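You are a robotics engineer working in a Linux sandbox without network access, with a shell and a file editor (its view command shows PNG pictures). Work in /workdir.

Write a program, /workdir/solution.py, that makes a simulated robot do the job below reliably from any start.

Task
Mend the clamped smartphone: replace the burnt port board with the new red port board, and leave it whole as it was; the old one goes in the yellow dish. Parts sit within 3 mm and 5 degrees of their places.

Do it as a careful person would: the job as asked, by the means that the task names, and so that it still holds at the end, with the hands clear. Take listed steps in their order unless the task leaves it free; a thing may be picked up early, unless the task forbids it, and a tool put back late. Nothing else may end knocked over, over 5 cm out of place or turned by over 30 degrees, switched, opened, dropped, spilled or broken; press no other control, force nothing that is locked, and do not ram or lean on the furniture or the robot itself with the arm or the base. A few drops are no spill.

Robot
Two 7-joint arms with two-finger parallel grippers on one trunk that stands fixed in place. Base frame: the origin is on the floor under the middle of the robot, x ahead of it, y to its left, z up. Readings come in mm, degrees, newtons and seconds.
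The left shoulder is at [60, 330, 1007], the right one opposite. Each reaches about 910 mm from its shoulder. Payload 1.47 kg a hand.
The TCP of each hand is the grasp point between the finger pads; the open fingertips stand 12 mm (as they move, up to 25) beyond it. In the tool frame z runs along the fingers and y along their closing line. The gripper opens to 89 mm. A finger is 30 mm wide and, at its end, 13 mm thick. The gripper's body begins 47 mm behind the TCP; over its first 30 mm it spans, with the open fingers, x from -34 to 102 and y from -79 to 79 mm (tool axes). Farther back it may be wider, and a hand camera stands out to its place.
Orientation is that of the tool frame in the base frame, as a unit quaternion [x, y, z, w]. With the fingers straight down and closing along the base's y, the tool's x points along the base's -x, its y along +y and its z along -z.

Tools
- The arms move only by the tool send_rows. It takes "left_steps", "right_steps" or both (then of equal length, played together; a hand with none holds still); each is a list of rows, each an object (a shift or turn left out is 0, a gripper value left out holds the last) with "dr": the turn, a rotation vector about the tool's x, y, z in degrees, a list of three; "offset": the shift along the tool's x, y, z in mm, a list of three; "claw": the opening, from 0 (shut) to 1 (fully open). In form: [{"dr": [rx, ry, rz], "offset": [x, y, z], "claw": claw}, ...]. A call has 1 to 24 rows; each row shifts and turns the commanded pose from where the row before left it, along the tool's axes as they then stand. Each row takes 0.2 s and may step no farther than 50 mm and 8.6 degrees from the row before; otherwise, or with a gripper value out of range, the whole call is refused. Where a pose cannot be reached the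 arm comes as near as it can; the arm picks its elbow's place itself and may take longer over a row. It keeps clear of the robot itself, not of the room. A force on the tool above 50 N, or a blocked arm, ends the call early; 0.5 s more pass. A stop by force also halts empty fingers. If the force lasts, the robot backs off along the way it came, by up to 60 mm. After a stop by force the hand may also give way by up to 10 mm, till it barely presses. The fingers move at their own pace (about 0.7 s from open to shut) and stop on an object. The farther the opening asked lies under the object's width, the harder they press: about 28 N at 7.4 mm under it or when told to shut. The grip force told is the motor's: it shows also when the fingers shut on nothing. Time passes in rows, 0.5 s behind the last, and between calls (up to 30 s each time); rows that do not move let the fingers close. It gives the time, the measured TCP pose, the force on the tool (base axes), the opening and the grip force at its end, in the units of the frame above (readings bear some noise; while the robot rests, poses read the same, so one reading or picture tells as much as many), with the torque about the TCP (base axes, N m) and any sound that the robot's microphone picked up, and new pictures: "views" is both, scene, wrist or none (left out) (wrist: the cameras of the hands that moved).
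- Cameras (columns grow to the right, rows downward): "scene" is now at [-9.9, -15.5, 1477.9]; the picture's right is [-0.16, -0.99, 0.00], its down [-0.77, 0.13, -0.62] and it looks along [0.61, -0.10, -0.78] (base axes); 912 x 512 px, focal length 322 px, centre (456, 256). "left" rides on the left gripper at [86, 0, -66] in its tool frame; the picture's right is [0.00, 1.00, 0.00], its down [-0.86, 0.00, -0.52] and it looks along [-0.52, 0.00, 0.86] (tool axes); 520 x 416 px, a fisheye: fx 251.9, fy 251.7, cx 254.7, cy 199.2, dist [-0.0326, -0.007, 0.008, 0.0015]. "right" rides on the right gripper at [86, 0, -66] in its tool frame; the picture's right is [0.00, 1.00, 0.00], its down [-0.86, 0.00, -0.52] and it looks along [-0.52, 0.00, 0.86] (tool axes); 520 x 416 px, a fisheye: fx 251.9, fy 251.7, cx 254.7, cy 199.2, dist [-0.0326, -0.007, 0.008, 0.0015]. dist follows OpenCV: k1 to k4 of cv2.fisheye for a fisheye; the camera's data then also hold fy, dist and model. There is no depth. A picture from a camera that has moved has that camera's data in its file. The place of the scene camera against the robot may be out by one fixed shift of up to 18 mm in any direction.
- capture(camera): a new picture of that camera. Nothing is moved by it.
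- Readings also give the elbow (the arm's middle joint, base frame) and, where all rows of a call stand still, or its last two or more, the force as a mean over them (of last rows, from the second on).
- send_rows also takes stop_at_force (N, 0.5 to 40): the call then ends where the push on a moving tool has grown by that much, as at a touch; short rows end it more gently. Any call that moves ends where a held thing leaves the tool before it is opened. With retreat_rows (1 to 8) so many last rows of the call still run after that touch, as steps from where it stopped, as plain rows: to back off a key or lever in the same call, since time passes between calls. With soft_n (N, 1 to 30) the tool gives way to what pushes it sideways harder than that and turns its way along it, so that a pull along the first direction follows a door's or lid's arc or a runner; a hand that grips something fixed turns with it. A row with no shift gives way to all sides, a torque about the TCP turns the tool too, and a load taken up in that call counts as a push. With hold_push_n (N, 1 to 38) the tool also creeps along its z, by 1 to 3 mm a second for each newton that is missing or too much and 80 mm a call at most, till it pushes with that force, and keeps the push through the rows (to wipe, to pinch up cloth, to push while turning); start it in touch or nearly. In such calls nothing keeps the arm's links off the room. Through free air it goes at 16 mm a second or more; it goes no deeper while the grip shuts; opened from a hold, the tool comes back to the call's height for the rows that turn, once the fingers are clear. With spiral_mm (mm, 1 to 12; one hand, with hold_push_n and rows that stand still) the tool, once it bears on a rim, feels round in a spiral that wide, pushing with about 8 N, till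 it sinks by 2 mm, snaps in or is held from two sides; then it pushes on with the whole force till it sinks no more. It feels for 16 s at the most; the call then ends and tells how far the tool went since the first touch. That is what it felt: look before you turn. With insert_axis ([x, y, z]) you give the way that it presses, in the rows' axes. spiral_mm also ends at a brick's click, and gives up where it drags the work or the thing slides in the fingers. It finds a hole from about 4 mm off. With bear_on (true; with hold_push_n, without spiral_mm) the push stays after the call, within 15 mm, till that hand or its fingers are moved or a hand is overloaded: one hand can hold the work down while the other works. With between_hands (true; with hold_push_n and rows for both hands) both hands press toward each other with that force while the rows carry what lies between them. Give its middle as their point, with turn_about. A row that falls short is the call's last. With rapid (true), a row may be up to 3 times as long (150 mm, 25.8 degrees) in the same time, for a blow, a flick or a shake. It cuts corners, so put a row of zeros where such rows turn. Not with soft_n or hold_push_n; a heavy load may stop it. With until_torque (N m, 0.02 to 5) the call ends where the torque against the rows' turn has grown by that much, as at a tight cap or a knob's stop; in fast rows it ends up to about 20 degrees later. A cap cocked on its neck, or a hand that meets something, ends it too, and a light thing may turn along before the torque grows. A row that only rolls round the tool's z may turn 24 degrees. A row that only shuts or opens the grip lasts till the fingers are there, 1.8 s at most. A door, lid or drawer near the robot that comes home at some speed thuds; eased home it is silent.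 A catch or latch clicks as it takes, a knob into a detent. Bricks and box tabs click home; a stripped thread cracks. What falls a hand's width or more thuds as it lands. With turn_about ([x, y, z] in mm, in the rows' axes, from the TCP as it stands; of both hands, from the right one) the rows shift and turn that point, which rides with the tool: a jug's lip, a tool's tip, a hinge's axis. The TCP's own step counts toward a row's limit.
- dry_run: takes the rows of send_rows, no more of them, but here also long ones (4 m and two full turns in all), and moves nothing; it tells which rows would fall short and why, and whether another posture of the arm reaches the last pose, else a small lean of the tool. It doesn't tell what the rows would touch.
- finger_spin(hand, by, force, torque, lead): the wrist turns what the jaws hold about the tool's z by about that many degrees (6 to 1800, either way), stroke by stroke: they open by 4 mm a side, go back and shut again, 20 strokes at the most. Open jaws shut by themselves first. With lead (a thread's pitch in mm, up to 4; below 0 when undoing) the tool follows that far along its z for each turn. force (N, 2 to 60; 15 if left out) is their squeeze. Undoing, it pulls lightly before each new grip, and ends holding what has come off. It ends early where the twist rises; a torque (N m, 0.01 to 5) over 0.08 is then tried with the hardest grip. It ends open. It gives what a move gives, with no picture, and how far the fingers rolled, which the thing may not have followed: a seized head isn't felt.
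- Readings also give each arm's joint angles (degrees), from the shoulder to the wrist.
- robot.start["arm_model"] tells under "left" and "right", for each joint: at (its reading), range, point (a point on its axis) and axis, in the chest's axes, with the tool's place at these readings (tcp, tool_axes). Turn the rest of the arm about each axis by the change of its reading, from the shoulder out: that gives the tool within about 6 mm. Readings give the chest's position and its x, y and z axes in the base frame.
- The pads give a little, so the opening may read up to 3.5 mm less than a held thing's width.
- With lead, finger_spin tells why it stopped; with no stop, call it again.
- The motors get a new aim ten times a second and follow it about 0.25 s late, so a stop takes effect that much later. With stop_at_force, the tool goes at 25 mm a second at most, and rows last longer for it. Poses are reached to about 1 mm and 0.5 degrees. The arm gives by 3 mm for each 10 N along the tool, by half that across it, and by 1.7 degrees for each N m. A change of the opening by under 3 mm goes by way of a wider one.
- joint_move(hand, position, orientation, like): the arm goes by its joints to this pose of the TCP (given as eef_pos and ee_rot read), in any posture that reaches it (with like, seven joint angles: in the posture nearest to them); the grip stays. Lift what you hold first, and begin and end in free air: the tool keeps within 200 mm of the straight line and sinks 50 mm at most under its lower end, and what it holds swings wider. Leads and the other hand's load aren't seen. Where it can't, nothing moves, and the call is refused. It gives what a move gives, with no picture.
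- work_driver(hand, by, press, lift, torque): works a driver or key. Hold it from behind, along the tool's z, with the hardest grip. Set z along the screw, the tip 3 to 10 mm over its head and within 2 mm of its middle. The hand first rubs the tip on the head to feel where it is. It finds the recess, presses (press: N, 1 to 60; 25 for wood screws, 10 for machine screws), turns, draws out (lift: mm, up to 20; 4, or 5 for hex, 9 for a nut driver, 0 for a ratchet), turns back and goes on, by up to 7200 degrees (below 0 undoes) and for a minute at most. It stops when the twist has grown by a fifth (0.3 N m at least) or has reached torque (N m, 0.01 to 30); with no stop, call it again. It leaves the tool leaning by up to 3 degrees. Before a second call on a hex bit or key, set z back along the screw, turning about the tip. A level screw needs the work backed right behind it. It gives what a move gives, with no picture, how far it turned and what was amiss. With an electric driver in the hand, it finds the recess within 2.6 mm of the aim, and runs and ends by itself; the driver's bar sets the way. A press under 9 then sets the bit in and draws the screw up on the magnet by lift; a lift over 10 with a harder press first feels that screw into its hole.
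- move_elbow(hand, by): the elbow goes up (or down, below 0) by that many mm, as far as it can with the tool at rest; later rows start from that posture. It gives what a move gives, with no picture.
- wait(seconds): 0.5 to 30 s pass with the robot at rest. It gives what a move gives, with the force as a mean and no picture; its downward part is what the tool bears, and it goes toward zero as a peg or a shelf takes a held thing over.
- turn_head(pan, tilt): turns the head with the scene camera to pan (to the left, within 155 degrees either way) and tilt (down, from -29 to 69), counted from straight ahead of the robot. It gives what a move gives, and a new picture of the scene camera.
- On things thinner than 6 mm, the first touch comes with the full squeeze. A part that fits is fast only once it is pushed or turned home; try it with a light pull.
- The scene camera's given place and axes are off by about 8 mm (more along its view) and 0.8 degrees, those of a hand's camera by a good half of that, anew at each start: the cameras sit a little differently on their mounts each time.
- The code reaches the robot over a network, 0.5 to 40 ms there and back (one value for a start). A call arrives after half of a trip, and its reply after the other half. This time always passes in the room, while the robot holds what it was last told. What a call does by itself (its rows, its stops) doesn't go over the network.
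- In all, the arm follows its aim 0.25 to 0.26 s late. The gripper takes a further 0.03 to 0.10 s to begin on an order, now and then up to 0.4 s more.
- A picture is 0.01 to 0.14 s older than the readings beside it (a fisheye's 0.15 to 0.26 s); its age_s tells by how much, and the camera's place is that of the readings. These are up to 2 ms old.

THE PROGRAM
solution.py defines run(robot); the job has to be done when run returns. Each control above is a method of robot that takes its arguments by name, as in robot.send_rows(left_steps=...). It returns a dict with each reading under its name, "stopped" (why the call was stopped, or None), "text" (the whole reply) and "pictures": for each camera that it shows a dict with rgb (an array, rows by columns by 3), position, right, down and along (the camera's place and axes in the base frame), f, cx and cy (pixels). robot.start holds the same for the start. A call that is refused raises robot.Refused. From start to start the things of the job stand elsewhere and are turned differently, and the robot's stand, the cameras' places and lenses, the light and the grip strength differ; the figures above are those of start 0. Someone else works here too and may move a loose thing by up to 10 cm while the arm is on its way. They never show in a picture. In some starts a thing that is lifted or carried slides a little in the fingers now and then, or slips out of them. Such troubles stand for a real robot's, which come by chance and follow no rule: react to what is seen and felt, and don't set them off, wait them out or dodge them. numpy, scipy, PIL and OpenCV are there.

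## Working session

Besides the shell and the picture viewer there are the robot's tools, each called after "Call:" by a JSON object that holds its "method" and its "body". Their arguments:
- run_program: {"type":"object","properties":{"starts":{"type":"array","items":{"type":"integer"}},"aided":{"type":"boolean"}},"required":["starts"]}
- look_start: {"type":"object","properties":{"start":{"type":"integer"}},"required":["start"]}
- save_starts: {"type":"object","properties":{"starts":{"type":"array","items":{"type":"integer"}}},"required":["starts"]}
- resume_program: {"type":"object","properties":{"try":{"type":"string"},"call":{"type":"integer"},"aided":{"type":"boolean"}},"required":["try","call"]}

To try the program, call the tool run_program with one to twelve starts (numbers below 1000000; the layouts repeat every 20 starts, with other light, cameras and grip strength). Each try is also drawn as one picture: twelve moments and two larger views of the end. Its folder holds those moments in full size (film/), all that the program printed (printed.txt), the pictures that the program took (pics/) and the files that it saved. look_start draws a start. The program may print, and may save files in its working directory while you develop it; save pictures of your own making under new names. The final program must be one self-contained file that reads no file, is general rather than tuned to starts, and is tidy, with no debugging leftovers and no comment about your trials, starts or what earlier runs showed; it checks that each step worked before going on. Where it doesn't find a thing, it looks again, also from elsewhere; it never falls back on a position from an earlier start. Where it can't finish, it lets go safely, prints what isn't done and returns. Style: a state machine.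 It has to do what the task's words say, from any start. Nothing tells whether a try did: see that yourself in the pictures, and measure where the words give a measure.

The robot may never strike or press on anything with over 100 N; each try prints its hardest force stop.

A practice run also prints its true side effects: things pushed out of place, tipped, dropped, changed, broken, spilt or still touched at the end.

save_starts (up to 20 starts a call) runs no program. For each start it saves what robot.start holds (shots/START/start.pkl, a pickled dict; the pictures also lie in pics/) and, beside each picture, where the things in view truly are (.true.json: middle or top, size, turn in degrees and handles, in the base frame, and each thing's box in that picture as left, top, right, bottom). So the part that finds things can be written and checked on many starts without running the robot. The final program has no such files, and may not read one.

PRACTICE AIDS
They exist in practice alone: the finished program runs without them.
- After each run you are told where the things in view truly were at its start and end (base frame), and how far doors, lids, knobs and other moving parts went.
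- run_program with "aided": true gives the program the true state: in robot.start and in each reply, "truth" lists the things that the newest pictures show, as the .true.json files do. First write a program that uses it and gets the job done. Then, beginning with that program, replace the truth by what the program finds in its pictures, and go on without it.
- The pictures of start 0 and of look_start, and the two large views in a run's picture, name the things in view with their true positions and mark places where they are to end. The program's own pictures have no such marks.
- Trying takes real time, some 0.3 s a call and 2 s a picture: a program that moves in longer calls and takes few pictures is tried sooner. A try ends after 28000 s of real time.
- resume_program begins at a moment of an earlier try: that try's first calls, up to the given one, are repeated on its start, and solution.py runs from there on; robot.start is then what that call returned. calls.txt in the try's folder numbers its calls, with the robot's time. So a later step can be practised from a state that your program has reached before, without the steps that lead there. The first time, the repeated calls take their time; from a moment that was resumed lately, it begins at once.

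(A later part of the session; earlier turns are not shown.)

```bash
cd /workdir; cat src/50_hand.py; cat dev/mk.sh dev/trace.py dev/log.sh
```

```text
# ---------------------------------------------------------------- moving

FULL_OPENING = 89.0
FINGERS_DOWN = Pose([0, 0, 0], turned([180.0, 0, 0]))
SHOULDER = np.array([60.0, 330.0, 1007.0])
WRIST_BEHIND, WRIST_INWARD, WRIST_REACH = 247.0, 76.0, 622.0
EASY_POSTURE, EASY_HEADING = [60, 20, -35, 100, 15, 75, -115], 225.0


def pointing_down(point, heading):
    """The tool at the point with its fingers down and its x along the heading."""
    return Pose.flat(*point, heading) @ FINGERS_DOWN


def within_reach(pose):
    """The pose, leaned outward about the fingertips as far as the left arm needs to get there."""
    outward = (pose.p - SHOULDER) * [1, 1, 0]
    outward /= np.linalg.norm(outward)
    tips = pose.apply([0, 0, 25.0])
    for angle in range(0, 56):
        lean = turned(angle * np.cross(outward, UP))
        leaned = Pose(tips + lean @ (pose.p - tips), lean @ pose.R)
        wrist = leaned.apply([0, 0, -WRIST_BEHIND]) - WRIST_INWARD * lean @ outward
        if np.linalg.norm(wrist - SHOULDER) <= WRIST_REACH:
            break
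    return leaned


def between(start, end, pace):
    """Poses along the straight way to end, at most pace mm and 8 degrees apart."""
    turn = start.change_to(end)[3:]
    count = int(np.ceil(max(np.linalg.norm(end.p - start.p) / pace, np.linalg.norm(turn) / 8.0, 1.0)))
    return [Pose(start.p + (end.p - start.p) * k / count, start.R @ turned(turn * k / count))
            for k in range(1, count + 1)]


class Hand:
    """One arm with its gripper and camera.  `aim` is the commanded pose, `pose` the measured one."""

    def __init__(self, robot, side):
        self.robot, self.side = robot, side
        self.mount = np.zeros(6)
        self.heard = []
        self.read(robot.start)
        self.aim, self.free_moves = self.pose, 1

    def read(self, reply):
        def value(name):
            return reply[f"{self.side}_{name}"]

        self.reply = reply
        self.pose = Pose(value("eef_pos"), Rotation.from_quat(value("ee_rot")).as_matrix())
        self.force, self.joints = np.array(value("ft_force")), value("joint angles")
        self.opening, self.squeeze = value("grip_width"), value("grasp_force")
        for line in reply["text"].splitlines():
            if line.startswith("heard"):
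                self.heard += [word for word in line.replace(",", " ").split() if word in ("pop", "snap")]

    def send(self, rows, **options):
        self.read(self.robot.send_rows(**{f"{self.side}_steps": rows}, **options))

    @property
    def tips(self):
        return self.pose.apply([0, 0, tip_reach(self.opening)])

    def move(self, *poses, opening=None, pace=40.0, **options):
        """Go through the poses.  False if the arm was stopped on the way."""
        rows, aims = [], [self.aim]
        for pose in poses:
            for station in between(aims[-1], pose, pace):
                change = np.round(aims[-1].change_to(station), 1)
                rows.append({"offset": change[:3].tolist(), "dr": change[3:].tolist()})
                aims.append(aims[-1].nudged(change))
        if opening is not None:
            rows[0]["claw"] = min(opening / FULL_OPENING, 1.0)
        for first in range(0, len(rows), 24):
            self.send(rows[first:first + 24], **options)
            if self.reply["stopped"]:
                nearest = min(aims, key=lambda aim: np.linalg.norm(aim.change_to(self.pose)))
                slight = np.linalg.norm(nearest.change_to(self.pose)[3:]) < 1.0
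                self.aim, self.free_moves = Pose(self.pose.p, nearest.R if slight else self.pose.R), 0
                return False
        self.aim = aims[-1]
        if np.linalg.norm(self.force) < 2.5:
            self.follow(np.linalg.norm(aims[-1].p - aims[0].p) > 2.0)
        return True

    def follow(self, moved):
        """No reading tells the commanded pose: keep it close to the measured ones."""
        miss = self.aim.change_to(self.pose)
        if np.linalg.norm(miss[:3]) > 6.0 or np.linalg.norm(miss[3:]) > 2.0:
            self.aim, self.free_moves = self.pose, 1
        elif moved:
            self.free_moves += 1
            self.aim = self.aim.nudged(max(1.0 / self.free_moves, 0.15) * miss)

    def is_at(self, pose):
        return np.linalg.norm(self.pose.p - pose.p) < 6.0

    def shift(self, by, **options):
        return self.move(self.aim.shifted(by), **options)

    def feel(self, by, force=2.0, pace=1.0):
        """Shift slowly until the hand meets something.  False if it met nothing."""
        return not self.shift(by, pace=pace, stop_at_force=force)

    def settle(self, pose, sideways, height):
        """Correct the aim until the arm rests within these tolerances of the pose, or bears on something."""
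        for _ in range(12):
            miss = pose.p - self.pose.p
            if (np.hypot(*miss[:2]) <= sideways and abs(miss[2]) <= height) or self.force[2] > 2.5:
                return
            self.shift(0.7 * miss)

    def set_opening(self, opening):
        self.send([{"claw": min(opening / FULL_OPENING, 1.0)}])

    def way_to(self, pose, height):
        """Poses that lead up to the height, across and down to the pose, turning the way the wrist allows."""
        start, end = self.aim.at_height(max(self.aim.p[2], height)), pose.at_height(max(pose.p[2], height))
        roll = start.change_to(end)[5]
        limits = self.reply.get(f"{self.side} joints allow a turn about the tool's z of", [180, -180])
        if not min(limits) <= roll <= max(limits):
            roll -= 360 * np.sign(roll)
        halfway = Pose((start.p + end.p) / 2, start.R @ turned(roll / 2 * UP))
        way = [start, *([halfway] if abs(roll) > 150 else []), end, pose]
        return [b for a, b in zip([self.aim, *way], way) if np.linalg.norm(a.change_to(b)) > 0.2] or [pose]

    def unfold(self, pose):
        """Go to a pose in free air by the joints, into a posture from which the whole bench is in reach."""
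        self.read(self.robot.joint_move(hand=self.side, position=pose.p.tolist(), like=EASY_POSTURE,
                                        orientation=Rotation.from_matrix(pose.R).as_quat().tolist()))
        self.aim, self.free_moves = self.pose, 1

    def look(self):
        """A picture of the hand's camera, taken at rest."""
        self.send([{}, {}], views="wrist")
        return View(self.reply["pictures"][self.side], self.opening, self.mount)


#!/bin/bash
cd /workdir; cat src/[1-6]*.py "$@" > solution.py; python3 -m py_compile solution.py


# ---- development tracing (not part of the final file)
import sys as _sys, time as _time
np.set_printoptions(precision=2,suppress=True,linewidth=200)
_M=[None]
def _fp(p):
    if p is None: return 'None'
    m=_M[0]
    if m.phone is not None: p=m.phone.inverse()@p
    return f'({p.p[0]:.1f},{p.p[1]:.1f},{p.p[2]:.1f};{p.yaw:.1f}'+(f' t{p.tilt:.1f})' if p.tilt>0.05 else ')')
def _say(*a): print(f'[{_M[0].hand.reply["time_s"]:.0f}]',*a,flush=True)
def _wrap(cls,name,after):
    f=getattr(cls,name)
    def g(self,*a,**k):
        r=f(self,*a,**k); after(self,r,*a,**k); return r
    setattr(cls,name,g)
_wrap(Mender,'__init__',lambda s,r,*a:_M.__setitem__(0,s))
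for _n in ('survey','find','grip','park','discard','insert','press'):
    _wrap(Mender,_n,lambda s,r,n=_n:_say(n.upper(),s.part.name,'->',r.name,_fp(s.part.pose),s.hand.heard or '',('q %s'%np.round(s.hand.joints[:2])) if n in('find','survey') else ''))
_fit=fit; _NPIC=[0]
_NAMES={id(v):k for k,v in globals().items() if isinstance(v,Shape)}
def fit(views,shape,pose,free=FLAT,reaches=(3.0,2.0,1.2,0.8)):
    r=_fit(views,shape,pose,free,reaches); who=_sys._getframe(1).f_code.co_name
    if who in('inspect','grip','measure_hold','sight_dish','sight'): _say('   fit',who,_NAMES[id(shape)],len(views),len(free),_fp(r.pose),f's{r.support:.2f} v{r.in_view:.2f}','pic',_NPIC[0])
    return r
_cal=calibrate
def calibrate(*a):
    r=_cal(*a); print('calibrate',r[0],r[1].p,round(r[1].yaw,2),round(r[2],2)); return r
_wrap(Mender,'candidates',lambda s,r,*a:_say('   candidates',[_fp(p) for p in r]))
_wrap(Mender,'search_phone',lambda s,r:_say('phone',r.p,r.yaw))
_wrap(Hand,'unfold',lambda s,r,*a:_say('   unfold',s.joints))
def _felt(s,r,by,force=2.0,pace=1.0):
    m=_M[0]; t=m.phone.inverse().apply(s.tips)
    _say('   feel',_sys._getframe(2).f_code.co_name,force,r,'tips',t,'part',_fp(s.pose@m.hold) if m.hold is not None else '','w',s.opening,s.heard or '')
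_wrap(Hand,'feel',_felt)
def _gripped(s,r,op):
    m=_M[0]
    if _sys._getframe(2).f_code.co_name=='grip': _say('   close',op,'w',s.opening,'gf',s.squeeze,'tip',round(s.tips[2]-m.part.pose.p[2],2),'fz',s.force[2],s.heard or '')
_wrap(Hand,'set_opening',_gripped)
_calls=[0]
def _read(s,r,reply):
    if _M[0] is None: return
    st=reply['stopped'] or ''
    if st and 'force on the tool changed' not in st: _say('   STOP',st[:110],'f',s.force,'w',s.opening)
    for l in reply['text'].splitlines():
        if l.startswith('heard'): _say('   ',l)
    if reply.get('pictures'): _NPIC[0]+=1
    for t in reply.get('truth',[]):
        if 'centre' in t and any(k in t['name'] for k in ('shell','aerial','pouch','speaker','port board','dish','rest')):
            o=_T.get(t['name']); n=(np.array(t['centre']),t.get('yaw',0),t.get('tilt',0))
            if o is None or np.linalg.norm(o[0]-n[0])>2.5 or abs(o[1]-n[1])>2 or abs(o[2]-n[2])>2:
                _T[t['name']]=n; m=_M[0]
                if o is not None and m.phone is not None: _say('      TRUE',t['name'],m.phone.inverse().apply(n[0]).round(),round(wrap(n[1]-m.phone.yaw)),n[2])
_T={}
_wrap(Hand,'read',_read)

_mh=Mender.measure_hold
def _mh2(s):
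    old=s.hold; _mh(s); _say('   hold change',old.change_to(s.hold))
Mender.measure_hold=_mh2
_wrap(Hand,'look',lambda s,r:_say('   camoff',s.pose.change_to(r.tool)) if _NPIC[0]%12==1 else 0)
#!/bin/bash
# log.sh run [pattern to start from]
grep -v 'fit inspect' /workdir/runs/$1/printed.txt | sed -n "/${2:-.}/,\$p" | cut -c1-170
```

```bash
cd /workdir; cat src/60_job.py
```

```text
# ---------------------------------------------------------------- the job

BENCH_GUESS = 780.0
RIGHT_HAND_ASIDE = np.array([300.0, -380.0, 1100.0])
PHONE_TOP = SHELL_HEIGHT + 8.1
CARRY_HEIGHT, LOOK_HEIGHT, SEARCH_HEIGHT = PHONE_TOP + 7.0, PHONE_TOP + 20.0, 210.0
DISH_FLOOR = 4.0
MOST_TRIES = 14


@dataclass(eq=False)
class Part:
    """A part of the phone and the way to hold it.

    `home` is its place along and over the clamp.  The hand holds it `width` wide at `hold_x`, with
    the tool's x turned by `heading` and the fingertips `tip_height` over its foot.
    """
    name: str
    shape: Shape
    home: tuple
    size: tuple
    width: float
    tip_height: float
    heading: float = -90.0
    hold_x: float = 0.0
    entry: float = 5.0
    pose: Pose = None
    seat: Pose = None

    @property
    def is_board(self):
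        return self.shape in (OLD_BOARD, NEW_BOARD)

    def grip(self, pose):
        """The tool's pose that holds the part lying at this pose."""
        return pose @ pointing_down([self.hold_x, 0, self.tip_height + tip_reach(self.width)], self.heading)


class State(Enum):
    SURVEY = auto()
    FIND = auto()
    GRIP = auto()
    PARK = auto()
    DISCARD = auto()
    INSERT = auto()
    PRESS = auto()
    NEXT = auto()
    RETIRE = auto()
    END = auto()


class Stuck(Exception):
    """The job cannot go on."""


class Lost(Exception):
    """The held part has left the fingers."""


class Mender:
    """The state machine.  Each step brings one part to one goal: FIND sees where the part is,
    GRIP takes it, PARK, DISCARD or INSERT puts it down, and FIND checks the outcome."""

    def __init__(self, robot):
        self.robot, self.hand = robot, Hand(robot, "left")
        covers = [
            Part("back shell", SHELL, (0.0, SHELL_HEIGHT), (60, 126, 8.1), 60.0, 1.6, entry=10.0),
            Part("aerial frame", AERIAL, (41.1, DECK_HEIGHT), (53, 35, 6.1), 53.0, 1.4),
            Part("battery", BATTERY, (-7.0, DECK_HEIGHT), (46, 72, 5.0), 46.0, 2.0),
            Part("speaker", SPEAKER, (-48.3, DECK_HEIGHT), (53, 21, 4.8), 53.0, 1.2)]
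        self.old, self.new = (
            Part(name, shape, (-49.0, DECK_HEIGHT), (46, 17, 3.2), 16.5, -1.5, heading=0.0, hold_x=-5.0)
            for name, shape in (("burnt port board", OLD_BOARD), ("red port board", NEW_BOARD)))
        self.parts = [*covers, self.old, self.new]
        self.steps = [*((part, State.PARK) for part in covers), (self.old, State.DISCARD),
                      *((part, State.INSERT) for part in [self.new, *covers[::-1]])]
        self.phone = self.dish = self.free_bench = None
        self.hold = None
        self.blocked = []
        self.tries = 0

    def run(self):
        handlers = {State.SURVEY: self.survey, State.FIND: self.find, State.GRIP: self.grip,
                    State.PARK: self.park, State.DISCARD: self.discard, State.INSERT: self.insert,
                    State.PRESS: self.press, State.NEXT: self.next_step, State.RETIRE: self.retire}
        state = State.SURVEY
        while state is not State.END:
            try:
                state = handlers[state]()
            except Lost:
                print(f"The {self.part.name} left the fingers.")
                self.let_go()
                state = State.FIND
            except (Stuck, self.robot.Refused) as trouble:
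                print(f"Giving up: {trouble}")
                state = State.END if state is State.RETIRE else State.RETIRE
        for part, goal in self.steps:
            print(f"Not done: {goal.name.lower()} the {part.name}.")
        if not self.steps:
            print("The phone is mended and the burnt board lies in the dish.")

    @property
    def part(self):
        return self.steps[0][0]

    @property
    def goal(self):
        return self.steps[0][1]

    @property
    def bench(self):
        return self.phone.p[2]

    # ------------------------------------------------------------ states

    def survey(self):
        """Find the phone, feel its height, calibrate the hand's camera on it and map the free bench."""
        right = Hand(self.robot, "right")
        right.move(Pose(RIGHT_HAND_ASIDE, right.aim.R))
        self.phone = self.search_phone()
        views, poses = self.view_phone()

        self.travel(self.phone @ pointing_down([0, -15, PHONE_TOP + 15 + tip_reach(0)], -90), opening=0.0)
        if not self.hand.feel(-35 * UP, pace=1.5):
            raise Stuck("the phone is not where it was seen")
        height = self.hand.tips[2] - PHONE_TOP
        self.hand.mount, self.phone, support = calibrate(views, poses, height)
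        if support < 0.6:
            raise Stuck("the pictures of the phone do not agree")
        for part in self.parts[:-1]:
            part.pose = self.phone @ Pose([0, *part.home])
        self.free_bench = self.map_bench()
        return State.FIND

    def find(self):
        """See where the part is, and choose what is left to do with it."""
        part = self.part
        self.tries += 1
        if self.tries > MOST_TRIES:
            raise Stuck(f"too many tries with the {part.name}")
        if self.goal is State.DISCARD:
            self.dish = self.search_dish()
        part.pose = self.locate(part)
        if self.goal is State.PARK and self.is_parked(part):
            return State.NEXT
        if self.goal is State.DISCARD and self.is_in_dish(part):
            return State.NEXT
        if self.goal is State.INSERT and self.is_near(part.pose, part.seat, 1.5, 2.5):
            return State.PRESS
        return State.GRIP

    def grip(self):
        """Take the part and lift it."""
        part, hand = self.part, self.hand
        on_ribs = part.is_board and self.is_on_phone(part.pose)
        above = within_reach(part.grip(part.pose)).shifted((part.size[2] + 6.0 - part.tip_height) * UP)
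        if not self.travel(above, opening=part.width + (3.5 if on_ribs else 7.0)):
            return State.FIND

        seen = fit([hand.look()], part.shape, part.pose)
        if seen.support < 0.6:
            return State.FIND
        part.pose = seen.pose
        if part.seat is None:
            part.seat = seen.pose
            self.new.seat = self.old.seat
        target = within_reach(part.grip(part.pose))
        if not (self.lower_to_board(target) if part.is_board else self.lower_beside(target)):
            return State.FIND

        height = part.pose.inverse().apply(hand.tips)[2]
        hand.set_opening(part.width - (np.interp(height, [-1.0, 0.3], [4.0, 1.5]) if part.is_board else 10.0))
        self.hold = hand.pose.inverse() @ part.pose
        self.carry(hand.aim.shifted((part.entry + 1.0) * UP), pace=2.0)
        return State.PARK if self.goal is State.INSERT and not self.is_held_well() else self.goal

    def lower_beside(self, target):
        """Bring the open fingers down on both sides of the part."""
        hand = self.hand
        hand.move(target.shifted(3.0 * UP), pace=1.5, stop_at_force=2.5)
        if hand.reply["stopped"] or hand.feel(target.p - hand.aim.p, force=2.5):
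            return (hand.pose.p - target.p)[2] < 1.0
        hand.settle(target, 1.0, 0.25)
        return (hand.pose.p - target.p)[2] < 1.0

    def lower_to_board(self, target):
        """A board is thin: take the fingertips past its edges, or else rest them on what it lies in."""
        hand, part = self.hand, self.part
        for _ in range(5):
            hand.move(target.shifted(7.0 * UP - 0.3 * part.pose.R[:, 1]), pace=3.0, stop_at_force=2.5)
            if not hand.feel(-7.5 * UP, force=1.5):
                hand.settle(target, 0.7, 0.5)
                return True
            if part.pose.inverse().apply(hand.tips)[2] < 1.8:
                hand.shift(-1.0 * UP)
                return True
        return False

    def park(self):
        """Lay the part on a free spot of the bench."""
        part, hand = self.part, self.hand
        for _ in range(4):
            spot = self.free_spot(part)
            self.carry_over(spot.shifted(14 * UP))
            hand.feel(-20 * UP, pace=2.0)
            self.check_hold()
            if (hand.pose @ self.hold).p[2] < self.bench + 2.5:
                break
            self.blocked.append(spot)
        self.let_go()
        return State.FIND

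    def discard(self):
        """Lay the burnt board on the floor of the dish."""
        hand = self.hand
        for _ in range(3):
            outward = Pose.flat(*self.dish.p, np.degrees(np.arctan2(*(self.dish.p - SHOULDER)[1::-1])))
            low = within_reach(self.part.grip(outward.shifted(DISH_FLOOR * UP)))
            self.carry(*hand.way_to(low.shifted(CARRY_HEIGHT * UP), low.p[2] + CARRY_HEIGHT))
            dish = self.sight_dish(hand.look(), self.dish.p, 130.0)
            if dish is None or self.is_near(dish, self.dish, 6.0, 360.0):
                break
            self.dish = dish
        if dish is None:
            return State.PARK
        hand.feel(-(CARRY_HEIGHT + 5) * UP, force=1.5, pace=2.0)
        self.let_go()
        self.part.pose = self.part.pose.levelled().at_height(self.bench + DISH_FLOOR)
        return State.FIND

    def insert(self):
        """Touch the part down on its seat, again and again round the measured place, until it goes in."""
        part, hand = self.part, self.hand
        self.carry_over(part.seat.shifted((part.entry + 7.0) * UP))
        for radius in (0.0, 0.0, 0.5, 0.5, 1.0):
            self.measure_hold()
            if not self.is_held_well():
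                return State.PARK
            for turn in range(0, 360, 90):
                target = part.seat.shifted(radius * turned(turn * UP)[:, 0]) @ self.hold.inverse()
                self.carry(target.shifted((part.entry + 1.0) * UP), pace=3.0)
                hand.heard.clear()
                hand.feel(-(part.entry + 5.0) * UP)
                self.check_hold()
                miss = part.seat.change_to(hand.pose @ self.hold)
                if part.is_board:
                    arrived = np.abs(miss[:2]).max() < 0.4 and miss[2] < 4.0
                else:
                    arrived = radius > 0 and miss[2] < 0.7
                if arrived or (self.is_fast() and miss[2] < 2.5):
                    self.let_go()
                    return State.FIND
            self.carry(target.shifted((part.entry + 7.0) * UP), pace=3.0)
        return State.PARK

    def press(self):
        """Push the part home with the shut fingertips, and feel that it lies as deep as it should."""
        part, hand = self.part, self.hand
        for force, along in ((3.0, 0.0), (7.0, 0.0), (7.0, 0.2), (7.0, -0.2), (12.0, 0.0)):
            place = np.multiply(part.size[:2], np.argmax(part.size[:2]) == np.arange(2)) * along
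            above = part.seat @ pointing_down([*place, part.size[2] + 5.0 + tip_reach(0)], part.heading)
            self.travel(above, opening=0.0)
            hand.feel(-12 * UP, force=force)
            proud = hand.tips[2] - part.seat.p[2] - part.size[2]
            hand.shift(6 * UP, pace=3.0)
            if self.is_fast() and proud < 0.8:
                return State.NEXT
        return State.GRIP

    def next_step(self):
        del self.steps[0]
        self.tries = 0
        self.hand.heard.clear()
        return State.FIND if self.steps else State.RETIRE

    def retire(self):
        """Put down whatever is still held, and take the hand clear."""
        if self.hold is not None:
            self.hand.feel(-80 * UP, pace=3.0)
            self.let_go()
        if self.phone is not None:
            self.hand.move(self.hand.aim.at_height(self.bench + SEARCH_HEIGHT))
            self.travel(self.phone @ pointing_down([0, 0, SEARCH_HEIGHT], -90), opening=FULL_OPENING)
        return State.END

    # ------------------------------------------------------------ moving and holding

    def travel(self, pose, opening=None):
        """Take the empty hand over everything on the bench and down to the pose.  False if it did not get there."""
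        hand = self.hand
        height = self.bench + CARRY_HEIGHT + tip_reach(0)
        over = pose.at_height(max(pose.p[2], height))
        if hand.aim.p[2] < height - 1.0:
            hand.move(hand.aim.at_height(height), pace=25.0)
        hand.move(*hand.way_to(over, height), opening=opening, pace=30.0)
        if not hand.is_at(over):
            rest = self.phone @ pointing_down([0, 0, SEARCH_HEIGHT], -90)
            hand.move(*hand.way_to(rest, rest.p[2]))
            hand.unfold(rest)
            hand.move(*hand.way_to(over, height), opening=opening, pace=30.0)
        if opening is not None and abs(hand.opening - opening) > 2.0:
            hand.set_opening(opening)
        if hand.is_at(over) and pose.p[2] < height:
            hand.move(pose, pace=5.0, stop_at_force=4.0)
        return hand.is_at(pose)

    def check_hold(self):
        if self.hand.squeeze < 1.2 or abs(self.hand.opening - self.part.width) > 1.2 + 0.05 * self.part.width:
            raise Lost

    def carry(self, *poses, pace=20.0):
        self.hand.move(*poses, pace=pace)
        self.check_hold()

    def carry_over(self, pose):
        """Bring the held part to the pose, just over everything on the bench."""
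        tool = pose @ self.hold.inverse()
        self.carry(*self.hand.way_to(tool, tool.p[2] + self.bench + CARRY_HEIGHT - pose.p[2]))

    def let_go(self):
        """Open the fingers a little, note where the part should be, and draw back."""
        hand, part = self.hand, self.part
        part.pose, self.hold = hand.pose @ self.hold, None
        hand.set_opening(max(part.width, hand.opening) + (4.0 if part.is_board else 6.0))
        hand.shift(12 * UP, pace=6.0)

    def measure_hold(self):
        """See how the part sits in the fingers now."""
        view = self.hand.look()
        self.check_hold()
        seen = fit([view], self.part.shape, self.hand.pose @ self.hold)
        if seen.support > 0.6:
            self.hold = self.hand.pose.inverse() @ seen.pose

    def is_held_well(self):
        """Whether the hand can take the part into its seat the way it holds it."""
        miss = self.part.grip(self.hold).change_to(Pose([0, 0, 0]))
        return (self.part.is_board or -0.7 < miss[2] < 0.5) and np.linalg.norm(miss[3:5]) < 4.0

    def is_fast(self):
        return self.hand.heard[-1:] == ["snap"]

    # ------------------------------------------------------------ judging places

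    @staticmethod
    def is_near(pose, other, distance, angle):
        return np.hypot(*(pose.p - other.p)[:2]) < distance and abs(wrap(pose.yaw - other.yaw)) < angle

    def is_on_phone(self, pose):
        return pose.p[2] > self.bench + DECK_HEIGHT - 3.0 and CLAMP.patches[0].distance(
            *self.phone.inverse().apply(pose.p)[:2]) < 0

    def is_parked(self, part):
        return part.pose.p[2] < self.bench + 2.0 and part.pose.tilt < 3.0

    def is_in_dish(self, part):
        place = self.dish.inverse().apply(part.pose.p)
        return DISH.patches[0].distance(*place[:2]) < -10.0 and place[2] < DISH_FLOOR + 6.0

    def free_spot(self, part):
        """The nearest place beside the clamp with room for the part and the fingers."""
        free, points = self.free_bench
        free = free.copy()
        others = [(other.pose, other.size) for other in self.parts if other is not part and other.pose is not None]
        for pose, size in others + [(spot, (50, 50)) for spot in self.blocked]:
            local = pose.inverse().apply(points)
            free &= np.any(np.abs(local[..., :2]) > np.divide(size[:2], 2) + 3.0, axis=-1)
        fingers = np.abs(turned(part.heading * UP)[:2, 1])
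        room = np.add(part.size[:2], 16.0) + 44.0 * fingers
        grain = np.linalg.norm(points[0, 1] - points[0, 0])
        kernel = np.ones(tuple((room[::-1] / grain).astype(int) | 1), np.uint8)
        fits = cv2.erode(free.astype(np.uint8), kernel, borderValue=0) > 0
        if not fits.any():
            raise Stuck(f"there is no room to lay down the {part.name}")
        wish = self.phone.apply([-215.0, 80.0, 0] if part.size[1] > 100 else [-110.0, part.home[0] * 1.5, 0])
        places = points[fits]
        return Pose(places[np.linalg.norm(places - wish, axis=1).argmin()], self.phone.R)

    # ------------------------------------------------------------ looking

    def look_down(self, point, height, heading, slant=(0.0, 0.0)):
        """A picture taken from that high over the point; slant turns the line of sight about it."""
        axes = Pose.flat(*point, heading) @ Pose([0, 0, 0], turned([*slant, 0.0]))
        camera = axes @ Pose([0, 0, height], FINGERS_DOWN.R @ turned(90 * UP))
        self.travel(within_reach(camera @ CAMERA_ON_TOOL.inverse()), opening=FULL_OPENING)
        return self.hand.look()

    def look_beside(self, pose, heading, back, height=LOOK_HEIGHT):
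        """A picture with the open fingers pointing down, back mm behind the place and that high over the bench."""
        point = [*pose.p[:2], self.bench + height + tip_reach(FULL_OPENING)]
        tool = pointing_down(point, pose.yaw + heading) @ Pose([-back, 0, 0])
        self.travel(within_reach(tool), opening=FULL_OPENING)
        return self.hand.look()

    def search_phone(self):
        """The phone's rough pose: likely places in the scene pictures, checked with the hand's camera."""
        pictures = self.robot.start["pictures"]
        for pan in (0, -30, 30, None):
            scene = View(pictures["scene"])
            for _, guess in spot(scene, CLOSED_PHONE, np.array([560.0, 50.0, BENCH_GUESS]), 330.0, 5.0, count=3):
                self.phone = guess
                over = within_reach(pointing_down(guess.p + (SEARCH_HEIGHT + 30) * UP, EASY_HEADING))
                self.hand.move(*self.hand.way_to(over, over.p[2]))
                self.hand.unfold(over)
                view = self.look_down(guess.p, 320.0, EASY_HEADING)
                poses = [pose for _, pose in spot(view, CLOSED_PHONE, guess.p, 90.0, 4.0, count=2)]
                poses += [pose @ Pose.flat(0, 0, 0, 180) for pose in poses]
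                best = max((fit([view], CLOSED_PHONE, pose, LIFTED, (10, 7, 4, 3, 2)) for pose in poses),
                           key=lambda seen: seen.support)
                if best.support > 0.6:
                    return best.pose
            if pan is not None:
                self.hand.move(self.hand.aim.at_height(1100.0), pointing_down([350.0, 380.0, 1100.0], EASY_HEADING))
                pictures = self.robot.turn_head(pan=pan, tilt=52)["pictures"]
        self.phone = None
        raise Stuck("the phone was not found")

    def view_phone(self):
        """Close pictures of the closed phone from several sides, and its pose as each of them shows it."""
        top, heading = self.phone.p + PHONE_TOP * UP, self.phone.yaw - 90
        views = [self.look_down(top, 175.0, heading, slant) for slant in ((0, 0), (22, 0), (-22, 0))]
        views += [self.look_beside(self.phone, *stand, LOOK_HEIGHT + 15) for stand in ((0, 70), (-90, 70), (-90, 15))]
        poses = []
        for view in views:
            yaws = np.arange(-6, 7, 3) + self.phone.yaw
            pose = spot(view, CLOSED_PHONE, self.phone.p, 25.0, 3.0, yaws, count=1)[0][1]
            pose = fit([view], CLOSED_PHONE, pose, LIFTED, (8, 5, 3, 2)).pose
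            poses.append(fit([view], CLOSED_PHONE, pose, FREE, (3, 2, 1)).pose)
        return views, poses

    def map_bench(self):
        """Where the bench is bare on the phone's left: a mask and its points, in rows along the phone."""
        view = self.look_down(self.phone.apply([-150.0, 0, 0]), 280.0, self.phone.yaw - 90)
        across, along = np.meshgrid(np.arange(-330.0, -48.0, 2.0), np.arange(-120.0, 170.0, 2.0))
        points = self.phone.apply(np.stack([across, along, 0 * across], -1))
        picture = np.log(cv2.GaussianBlur(view.colours(points), (0, 0), 1.2).clip(0) + 10)
        picture -= np.median(picture, axis=(0, 1))
        tint = np.ptp(picture, axis=-1)
        edge = np.hypot(*np.gradient(picture.mean(-1)))
        return view.sees(points) & (tint < 0.2) & (edge < 0.06), points

    def overviews(self, near):
        """Pictures from above, first of the place near, then all round the phone."""
        places = self.phone.apply([[x, y, 0] for x in (-170.0, 0.0, 130.0, 230.0) for y in (-30.0, 120.0)])
        for place in [near, *sorted(places, key=lambda place: np.linalg.norm(place - near))]:
            place = np.array([*place[:2], self.bench])
            yield place, self.look_down(place, SEARCH_HEIGHT, self.phone.yaw - 45)

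    def sight_dish(self, view, near, half):
        for score, pose in spot(view, DISH, np.array([*near[:2], self.bench]), half, 3.0, range(0, 180, 10), count=3):
            seen = fit([view], DISH, pose, FLAT, (6, 4, 2))
            if seen.support > 0.45 and seen.in_view > 0.4:
                return seen.pose
        return None

    def search_dish(self):
        for place, view in self.overviews(self.phone.apply([200.0, 0, 0]) if self.dish is None else self.dish.p):
            dish = self.sight_dish(view, place, 150.0)
            if dish is not None:
                return dish
        raise Stuck("the yellow dish was not found")

    def candidates(self, view, part, place, half):
        """Poses, the likeliest first, at which one picture may show the part, at any height it can lie at."""
        grain = 2.5 if part.shape.radius > 50 else 1.5
        fits = [fit([view], part.shape, pose, LIFTED, (4, 3, 2, 1))
                for height in (0.0, REST_HEIGHT, DECK_HEIGHT)
                for _, pose in spot(view, part.shape, np.array([*place[:2], self.bench + height]), half, grain)]
        fits = sorted((seen for seen in fits if seen.support > 0.5 and seen.in_view > 0.5),
                      key=lambda seen: -seen.support)
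        poses = []
        for seen in fits:
            if not any(self.is_near(seen.pose, pose, 8.0, 20.0) for pose in poses):
                poses.append(seen.pose)
        return poses[:3]

    def inspect(self, part, guess):
        """The part's pose from two close pictures, or None if it does not lie near the guess."""
        views = [self.look_beside(guess, part.heading, 75.0)]
        seen = fit(views, part.shape, guess, LIFTED, (4, 3, 2, 1))
        if seen.support < 0.75:
            poses = self.candidates(views[0], part, guess.p, 45.0)
            if not poses:
                return None
            seen = fit(views, part.shape, poses[0], LIFTED, (2, 1))
        views.append(self.look_beside(seen.pose, part.heading, 0.0))
        seen = fit(views, part.shape, seen.pose, LIFTED)
        seen = fit(views, part.shape, seen.pose, FREE, (2, 1.2, 0.8))
        if seen.support < 0.65:
            return None
        levels = self.bench + np.array([0.0, DISH_FLOOR, REST_HEIGHT, part.home[1]])
        level = levels[np.abs(levels - seen.pose.p[2]).argmin()]
        above = seen.pose.p[2] - level
        if seen.pose.tilt * np.radians(part.shape.radius) > 1.5 and above > 1.0:
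            return seen.pose
        height = level if -2.5 < above < (0.8 if level == levels[-1] else 1.5) else seen.pose.p[2]
        return fit(views, part.shape, seen.pose.levelled().at_height(height), FLAT, (1.2, 0.8)).pose

    def locate(self, part):
        """The part's pose: where it was last seen, or else wherever a search finds it."""
        pose = None if part.pose is None else self.inspect(part, part.pose.levelled())
        if pose is not None:
            return pose
        for place, view in self.overviews(self.phone.apply([110.0, 0, 0]) if part.pose is None else part.pose.p):
            for guess in self.candidates(view, part, place, 130.0):
                pose = self.inspect(part, guess)
                if pose is not None:
                    return pose
        raise Stuck(f"the {part.name} was not found")


def run(robot):
    Mender(robot).run()
```

```bash
cd /workdir; ls runs | tr '\n' ' '; cat dev/env.py dev/rv.py dev/mont.py; nproc; free -g
```

```text
002_start0 003_start17 004_start17 005_start0 006_start0 007_start0 008_start0 009_start0 010_start0 011_start0 012_start0 013_start0 014_start0 015_start0 016_start0 017_start0 018_start0 019_start0 019_start20 020_start0 020_start20 020_start40 021_start0 021_start20 021_start40 021_start60 022_start0 023_start0 024_start0 025_start0 025_start2 025_start3 026_start2 027_start1 027_start17 027_start19 027_start4 027_start5 027_start6 028_start0 028_start17 028_start19 028_start4 import glob,pickle,json,sys,os
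_src=''.join(open(f).read() for f in sorted(glob.glob('/workdir/src/[1-4]*.py')))
exec(compile(_src,'src','exec'))
U=np.array([.70711,.70711,0]); V=np.array([.70711,-.70711,0])
np.set_printoptions(precision=2,suppress=True,linewidth=200)
def save(name,ims,cols=None):
    cols=cols or len(ims); h=max(i.shape[0] for i in ims); w=max(i.shape[1] for i in ims)
    W=np.zeros((h*((len(ims)+cols-1)//cols),w*cols,3),np.uint8)
    for k,i in enumerate(ims): W[(k//cols)*h:(k//cols)*h+i.shape[0],(k%cols)*w:(k%cols)*w+i.shape[1]]=np.clip(i,0,255)
    cv2.imwrite('/workdir/pics/'+name+'.png',W[...,::-1])
def overlay(view,shape,pose,size=460,pad=12,text=None):
    e=find_edges(view,shape,pose,0.8)
    px=view.project(pose.apply(shape.points)); lo=px.min(0)-pad; hi=px.max(0)+pad
    s=size/max(hi-lo); M=np.array([[s,0,-lo[0]*s],[0,s,-lo[1]*s]])
    im=cv2.warpAffine(view.data['rgb'],M,tuple(int(v) for v in (hi-lo)*s),flags=cv2.INTER_CUBIC)
    for q in px: cv2.circle(im,tuple(int(v*16) for v in (q-lo)*s),16,(0,120,255),-1,cv2.LINE_AA,4)
    m=e.misses(pose)
    for q,k in zip(e.pixels,m): cv2.circle(im,tuple(int(v*16) for v in (q-lo)*s),20,(0,255,0) if abs(k)<.7 else (255,0,255),-1,cv2.LINE_AA,4)
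    if text: cv2.putText(im,text,(3,14),0,0.45,(255,255,0),1)
    return im
def fp(p): 
    r=np.degrees(Rotation.from_matrix(p.levelled().R.T@p.R).as_rotvec())
    return f'{p.p} yaw {p.yaw:.2f}'+(f' tilt {r[:2]}' if p.tilt>0.01 else '')
exec(open('/workdir/dev/env.py').read())
import re
def load(run):
    """views of a run (left camera), its mount and phone"""
    txt=open(f'/workdir/runs/{run}/printed.txt').read()
    m=re.search(r'calibrate \[(.*?)\] \[(.*?)\] (\S+)',txt)
    mount=np.array(m[1].split(),float); phone=Pose.flat(*map(float,m[2].split()),float(m[3]))
    vs=[]
    for f in sorted(glob.glob(f'/workdir/runs/{run}/pics/*_left.png'),key=lambda f:int(os.path.basename(f).split('_')[0]))[1:]:
        d=json.load(open(f[:-4]+'.json')); d['rgb']=cv2.imread(f)[...,::-1].copy()
        vs.append(d)
    return vs,mount,phone
import sys
from PIL import Image
# usage: mont.py out cols scale crop(l,t,r,b or -) files...
out,cols,sc,crop=sys.argv[1],int(sys.argv[2]),float(sys.argv[3]),sys.argv[4]
ims=[Image.open(f).convert('RGB') for f in sys.argv[5:]]
if crop!='-': ims=[i.crop(tuple(map(int,crop.split(',')))) for i in ims]
ims=[i.resize((int(i.width*sc),int(i.height*sc)),Image.LANCZOS) for i in ims]
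w=max(i.width for i in ims);h=max(i.height for i in ims)
W=Image.new('RGB',(w*cols,h*((len(ims)+cols-1)//cols)))
for k,i in enumerate(ims): W.paste(i,((k%cols)*w,(k//cols)*h))
W.save(out)
2
               total        used        free      shared  buff/cache   available
Mem:               3           0           3           0           0           3
Swap:              0           0           0
```

View /workdir/start0/pics/000_scene.png

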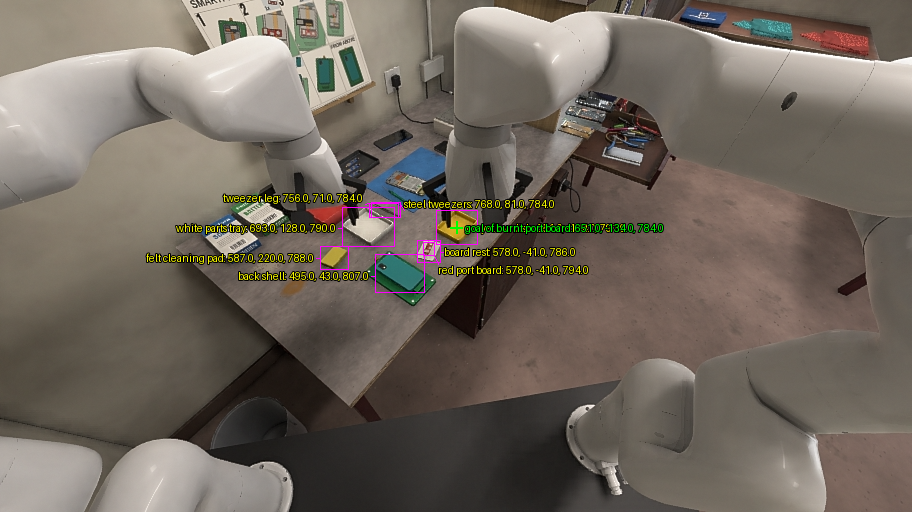

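```bash
cd /workdir; ls runs/027_start19 runs/027_start19/pics | head -40; for r in 027_start4 028_start0 028_start17 028_start19 028_start4; do echo == $r; grep -n -i 'stop\|left the\|TRUE\|Giving\|Not done' runs/$r/printed.txt | cut -c1-200 | head -40; done; cat dev/y3.py
```

```text
runs/027_start19:
calls.txt
film
film.png
pics
printed.txt
solution.py

runs/027_start19/pics:
000_left.json
000_left.png
000_right.json
000_right.png
000_scene.json
000_scene.png
006_left.json
006_left.png
009_left.json
009_left.png
011_left.json
011_left.png
013_left.json
013_left.png
016_left.json
016_left.png
019_left.json
019_left.png
021_left.json
021_left.png
027_left.json
027_left.png
030_left.json
030_left.png
033_left.json
033_left.png
036_left.json
036_left.png
059_left.json
059_left.png
061_left.json
== 027_start4
3:[37]    feel survey 2.0 True tips [  0.11 -15.53  26.47] part  w 0.0 
15:[60]       TRUE back shell [ 0.  0. 37.] 0 0
17:[63]       TRUE back shell [-186.   80.   19.] 0 0
18:[66]       TRUE back shell [-186.   79.    4.] 0 0
19:[66]    feel park 2.0 True tips [-186.05   79.6     0.9 ] part (-186.0,79.9,-0.9;-0.0) w 60.0 ['pop']
36:[86]       TRUE aerial frame [ 0. 41. 33.] 0 0
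38:[89]       TRUE aerial frame [-112.  -11.   18.] 0 0
39:[91]       TRUE aerial frame [-112.  -11.    3.] 0 0
40:[91]    feel park 2.0 True tips [-111.77  -11.85    1.19] part (-112.2,-11.6,-0.2;-0.2) w 53.5 ['pop']
56:[115]       TRUE pouch battery [-1. -6. 32.] 0 0
58:[117]    STOP stopped in row 7 (left hand): the held thing left the tool; the commanded pose is now the measured one f [ 0.2  1.7 -0.4] w 35.5
59:[117]       TRUE pouch battery [-80. -16.   8.] 0 12
60:The battery left the fingers.
182:Giving up: too many tries with the battery
183:Not done: park the battery.
184:Not done: park the speaker.
185:Not done: discard the burnt port board.
186:Not done: insert the red port board.
187:Not done: insert the speaker.
188:Not done: insert the battery.
189:Not done: insert the aerial frame.
190:Not done: insert the back shell.
== 028_start0
3:back shell 0 h 0.8 gf 25.8 True w 59.9 slide [-0.07 -0.38 -1.1  -0.07] 0
4:back shell 1 h 0.9 gf 24.6 True w 60.3 slide [-0.46 -0.26 -0.8  -0.  ] 0
5:back shell 2 h 0.6 gf 25.5 True w 60.2 slide [ 0.99  0.   -0.    1.  ] 0
6:back shell 3 h 0.8 gf 24.6 True w 59.8 slide [-0.42 -0.42 -0.5  -0.13] 0
7:back shell 4 h 0.8 gf 24.4 True w 59.7 slide [ 0.16 -0.52 -0.2  -0.  ] 0
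8:back shell 5 h 0.6 gf 24.7 True w 59.8 slide [-0.49 -0.92 -0.8   0.  ] 0
9:back shell 6 h 0.8 gf 25.2 True w 60.2 slide [-0.99  0.43 -0.1  -0.11] 0
10:back shell 7 h 0.8 gf 24.5 True w 60.1 slide [-0.47  0.12 -0.8   0.  ] 0
11:back shell 8 h 0.5 gf 25.2 True w 59.9 slide [-0.57  0.57 -0.7   0.  ] 0
12:back shell 9 h 0.7 gf 24.4 True w 60.1 slide [-0.81 -0.16  0.1   0.04] 0
13:aerial 0 h 0.8 gf 25.8 True w 53.2 slide None None
14:stop None
15:pouch 0 h 1.3 gf 25.8 True w 46.0 slide None None
16:stop None
== 028_start17
3:back shell 0 h 1.1 gf 24.7 True w 59.9 slide [-0.63  0.44 -0.8   0.05] 0
4:back shell 1 h 1.0 gf 23.2 True w 60.0 slide [-0.46  0.31 -1.4   0.  ] 0
5:[75]    STOP stopped in row 8 (left hand): the held thing left the tool; the commanded pose is now the measured one f [ 0.  -0.1 -0.4] w 50.7
7:back shell 3 h 1.7 gf 23.3 True w 60.0 slide [ 0.63 -0.59 -0.8  -0.13] 0
8:back shell 4 h 0.6 gf 23.0 True w 60.3 slide [-0.21 -0.21 -0.   -0.  ] 0
9:back shell 5 h 0.5 gf 23.4 True w 59.9 slide [ 0.24  0.29 -0.9  -0.  ] 0
10:back shell 6 h 0.7 gf 23.5 True w 59.9 slide [-0.12  0.33 -0.5  -0.11] 0
11:back shell 7 h 0.7 gf 23.3 True w 60.2 slide [-0.49  0.64 -0.3   0.  ] 0
12:back shell 8 h 0.6 gf 23.8 True w 60.1 slide [ 0.28  0.85 -0.3  -0.  ] 0
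13:back shell 9 h 0.5 gf 22.9 True w 59.9 slide [ 0.49 -0.35 -0.6  -0.  ] 0
14:aerial 0 h 1.3 gf 24.4 True w 52.6 slide [0.77 0.11 0.1  0.05] 0
15:aerial 1 h 0.6 gf 25.0 True w 53.1 slide [ 0.47  0.27 -0.   -0.11] 0
16:aerial 2 h 0.9 gf 25.5 True w 53.0 slide [ 0.31  0.69 -0.71  0.  ] 0
17:aerial 3 h 1.0 gf 25.6 True w 53.3 slide [-0.   -0.14 -1.2  -0.  ] 0
18:aerial 4 h 0.6 gf 25.5 True w 53.0 slide [ 0.35  0.78 -0.3  -0.  ] 0
19:aerial 5 h 0.9 gf 26.1 True w 52.8 slide [ 0.38  0.11 -0.6   0.  ] 0
20:aerial 6 h 0.9 gf 26.1 True w 52.8 slide [-0.51  0.31 -0.8   0.15] 0
21:aerial 7 h 1.2 gf 25.7 True w 53.1 slide [-0.33 -0.13 -0.1  -0.  ] 0
22:pouch 0 h 1.6 gf 24.8 True w 46.1 slide [-0.51  0.57 -0.3   0.05] 0
23:[311]    STOP stopped in row 1 (left hand): the held thing left the tool; the commanded pose is now the measured one f [0.  0.4 1. ] w 35.7
24:[324]    STOP stopped in row 6 (left hand): the held thing left the tool; the commanded pose is now the measured one f [ 0.  -0.4 -0.1] w 35.6
26:stop 6
== 028_start19
3:back shell 0 h 0.7 gf 26.3 True w 59.7 slide [ 0.34  0.2  -0.9  -0.1 ] 0
4:back shell 1 h 1.0 gf 25.2 True w 60.3 slide [-0.57  0.71 -0.6   0.  ] 0
5:back shell 2 h 1.1 gf 24.3 True w 60.1 slide [-0.92 -0.21 -1.1  -0.  ] 0
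6:back shell 3 h 1.0 gf 24.6 True w 59.9 slide [ 0.28  0.14 -0.4  -0.04] 0
7:back shell 4 h 0.5 gf 24.9 True w 60.0 slide [ 0.2   0.45 -0.9   0.04] 0
8:back shell 5 h 1.2 gf 25.6 True w 59.9 slide [-0.08 -0.12 -1.    0.  ] 0
9:back shell 6 h 0.7 gf 25.2 True w 59.9 slide [ 1.34 -0.21 -1.   -0.  ] 0
10:back shell 7 h 0.8 gf 25.0 True w 60.0 slide [-0.54 -0.77 -0.8  -0.15] 0
11:back shell 8 h 0.4 gf 25.1 True w 59.8 slide [ 0.34  0.35 -3.3   0.49] 0
12:back shell 9 h 0.5 gf 24.4 True w 60.0 slide [ 0.82  0.51 -1.3  -0.02] 0
13:aerial 0 h 1.3 gf 26.0 True w 52.7 slide None None
14:stop None
15:[206]    STOP stopped in row 7 (left hand): the held thing left the tool; the commanded pose is now the measured one f [-0.3 -0.1 -0.1] w 35.5
== 028_start4
3:back shell 0 h 1.0 gf 25.4 True w 60.2 slide [-0.38 -0.32 -0.4  -0.14] 0
4:back shell 1 h 1.7 gf 25.3 True w 60.0 slide [-1.18 -0.13  0.3  -0.  ] 0
5:back shell 2 h 0.7 gf 25.2 True w 59.9 slide [ 0.14  0.24 -0.8   0.49] 0
6:back shell 3 h 0.6 gf 24.6 True w 60.0 slide [ 0.89 -0.03 -0.3  -0.02] 0
7:back shell 4 h 1.1 gf 25.0 True w 59.9 slide [ 0.49  0.21 -0.1   0.  ] 0
8:back shell 5 h 1.3 gf 25.5 True w 60.0 slide [-0.14 -0.71 -0.1   0.  ] 0
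9:back shell 6 h 0.4 gf 25.1 True w 59.7 slide [0.42 0.71 0.1  0.  ] 0
10:back shell 7 h 1.1 gf 24.6 True w 60.0 slide [ 0.49  0.92 -0.2  -0.  ] 0
11:back shell 8 h 1.2 gf 24.6 True w 60.0 slide [-0.21 -0.21 -0.6  -0.  ] 0
12:back shell 9 h 0.6 gf 24.7 True w 59.8 slide [ 0.03 -0.48 -0.4  -0.  ] 0
13:aerial 0 h 1.4 gf 26.2 True w 53.3 slide None None
14:stop None
15:pouch 0 h 1.4 gf 26.1 True w 46.0 slide None None
16:stop None

def tr(m,name):
    for t in m.hand.reply.get('truth',[]):
        if name in t['name'] and 'centre' in t: return Pose.flat(*t['centre'][:2],t['foot_top_z'][0],t['yaw']),t['tilt']
    return None,None
def shuttle(m,part,name,a,b,n,h,ask):
    H=m.hand; part.tip_height=h; m.steps=[(part,State.PARK)]
    for k in range(n):
        if part.pose.p[2]<m.bench+5: part.pose=part.pose.at_height(m.bench)
        tgt=part.grip(part.pose)
        m.travel(tgt.shifted(9*UP),opening=part.width+8); H.move(tgt,pace=3,stop_at_force=3); H.settle(tgt,1.5,0.4)
        H.set_opening(ask); m.hold=H.pose.inverse()@part.pose; hh=H.tips[2]-part.pose.p[2]; gf=H.squeeze
        to=m.phone@Pose([*(a if k%2 else b),0])
        lift=max(part.pose.p[2]+8,m.bench+12)
        H.move(H.aim.shifted((lift-part.pose.p[2])*UP),pace=2)
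        ok=H.move(to.at_height(lift)@m.hold.inverse(),pace=20) and H.squeeze>1.2
        p,t=tr(m,name)
        print(name,k,f'h {hh:.1f} gf {gf}',ok,'w',H.opening,'slide',None if p is None else (H.pose@m.hold).change_to(p)[[0,1,2,5]],t,flush=True)
        if ok: H.move(to.shifted(4*UP)@m.hold.inverse()); H.feel(-8*UP,pace=2)
        m.let_go(); H.look() if not ok else 0
        p,t=tr(m,name)
        if p is None or t>5: print('stop',t); return
        part.pose=p
def run(robot):
    m=Mender(robot); m.survey()
    shuttle(m,m.parts[0],'back shell',(-210,-50),(-210,90),10,0.8,50)
    shuttle(m,m.parts[1],'aerial',(-110,-70),(-110,110),8,1.0,43)
    shuttle(m,m.parts[2],'pouch',(-110,50),(-110,-70),8,1.2,36)
```

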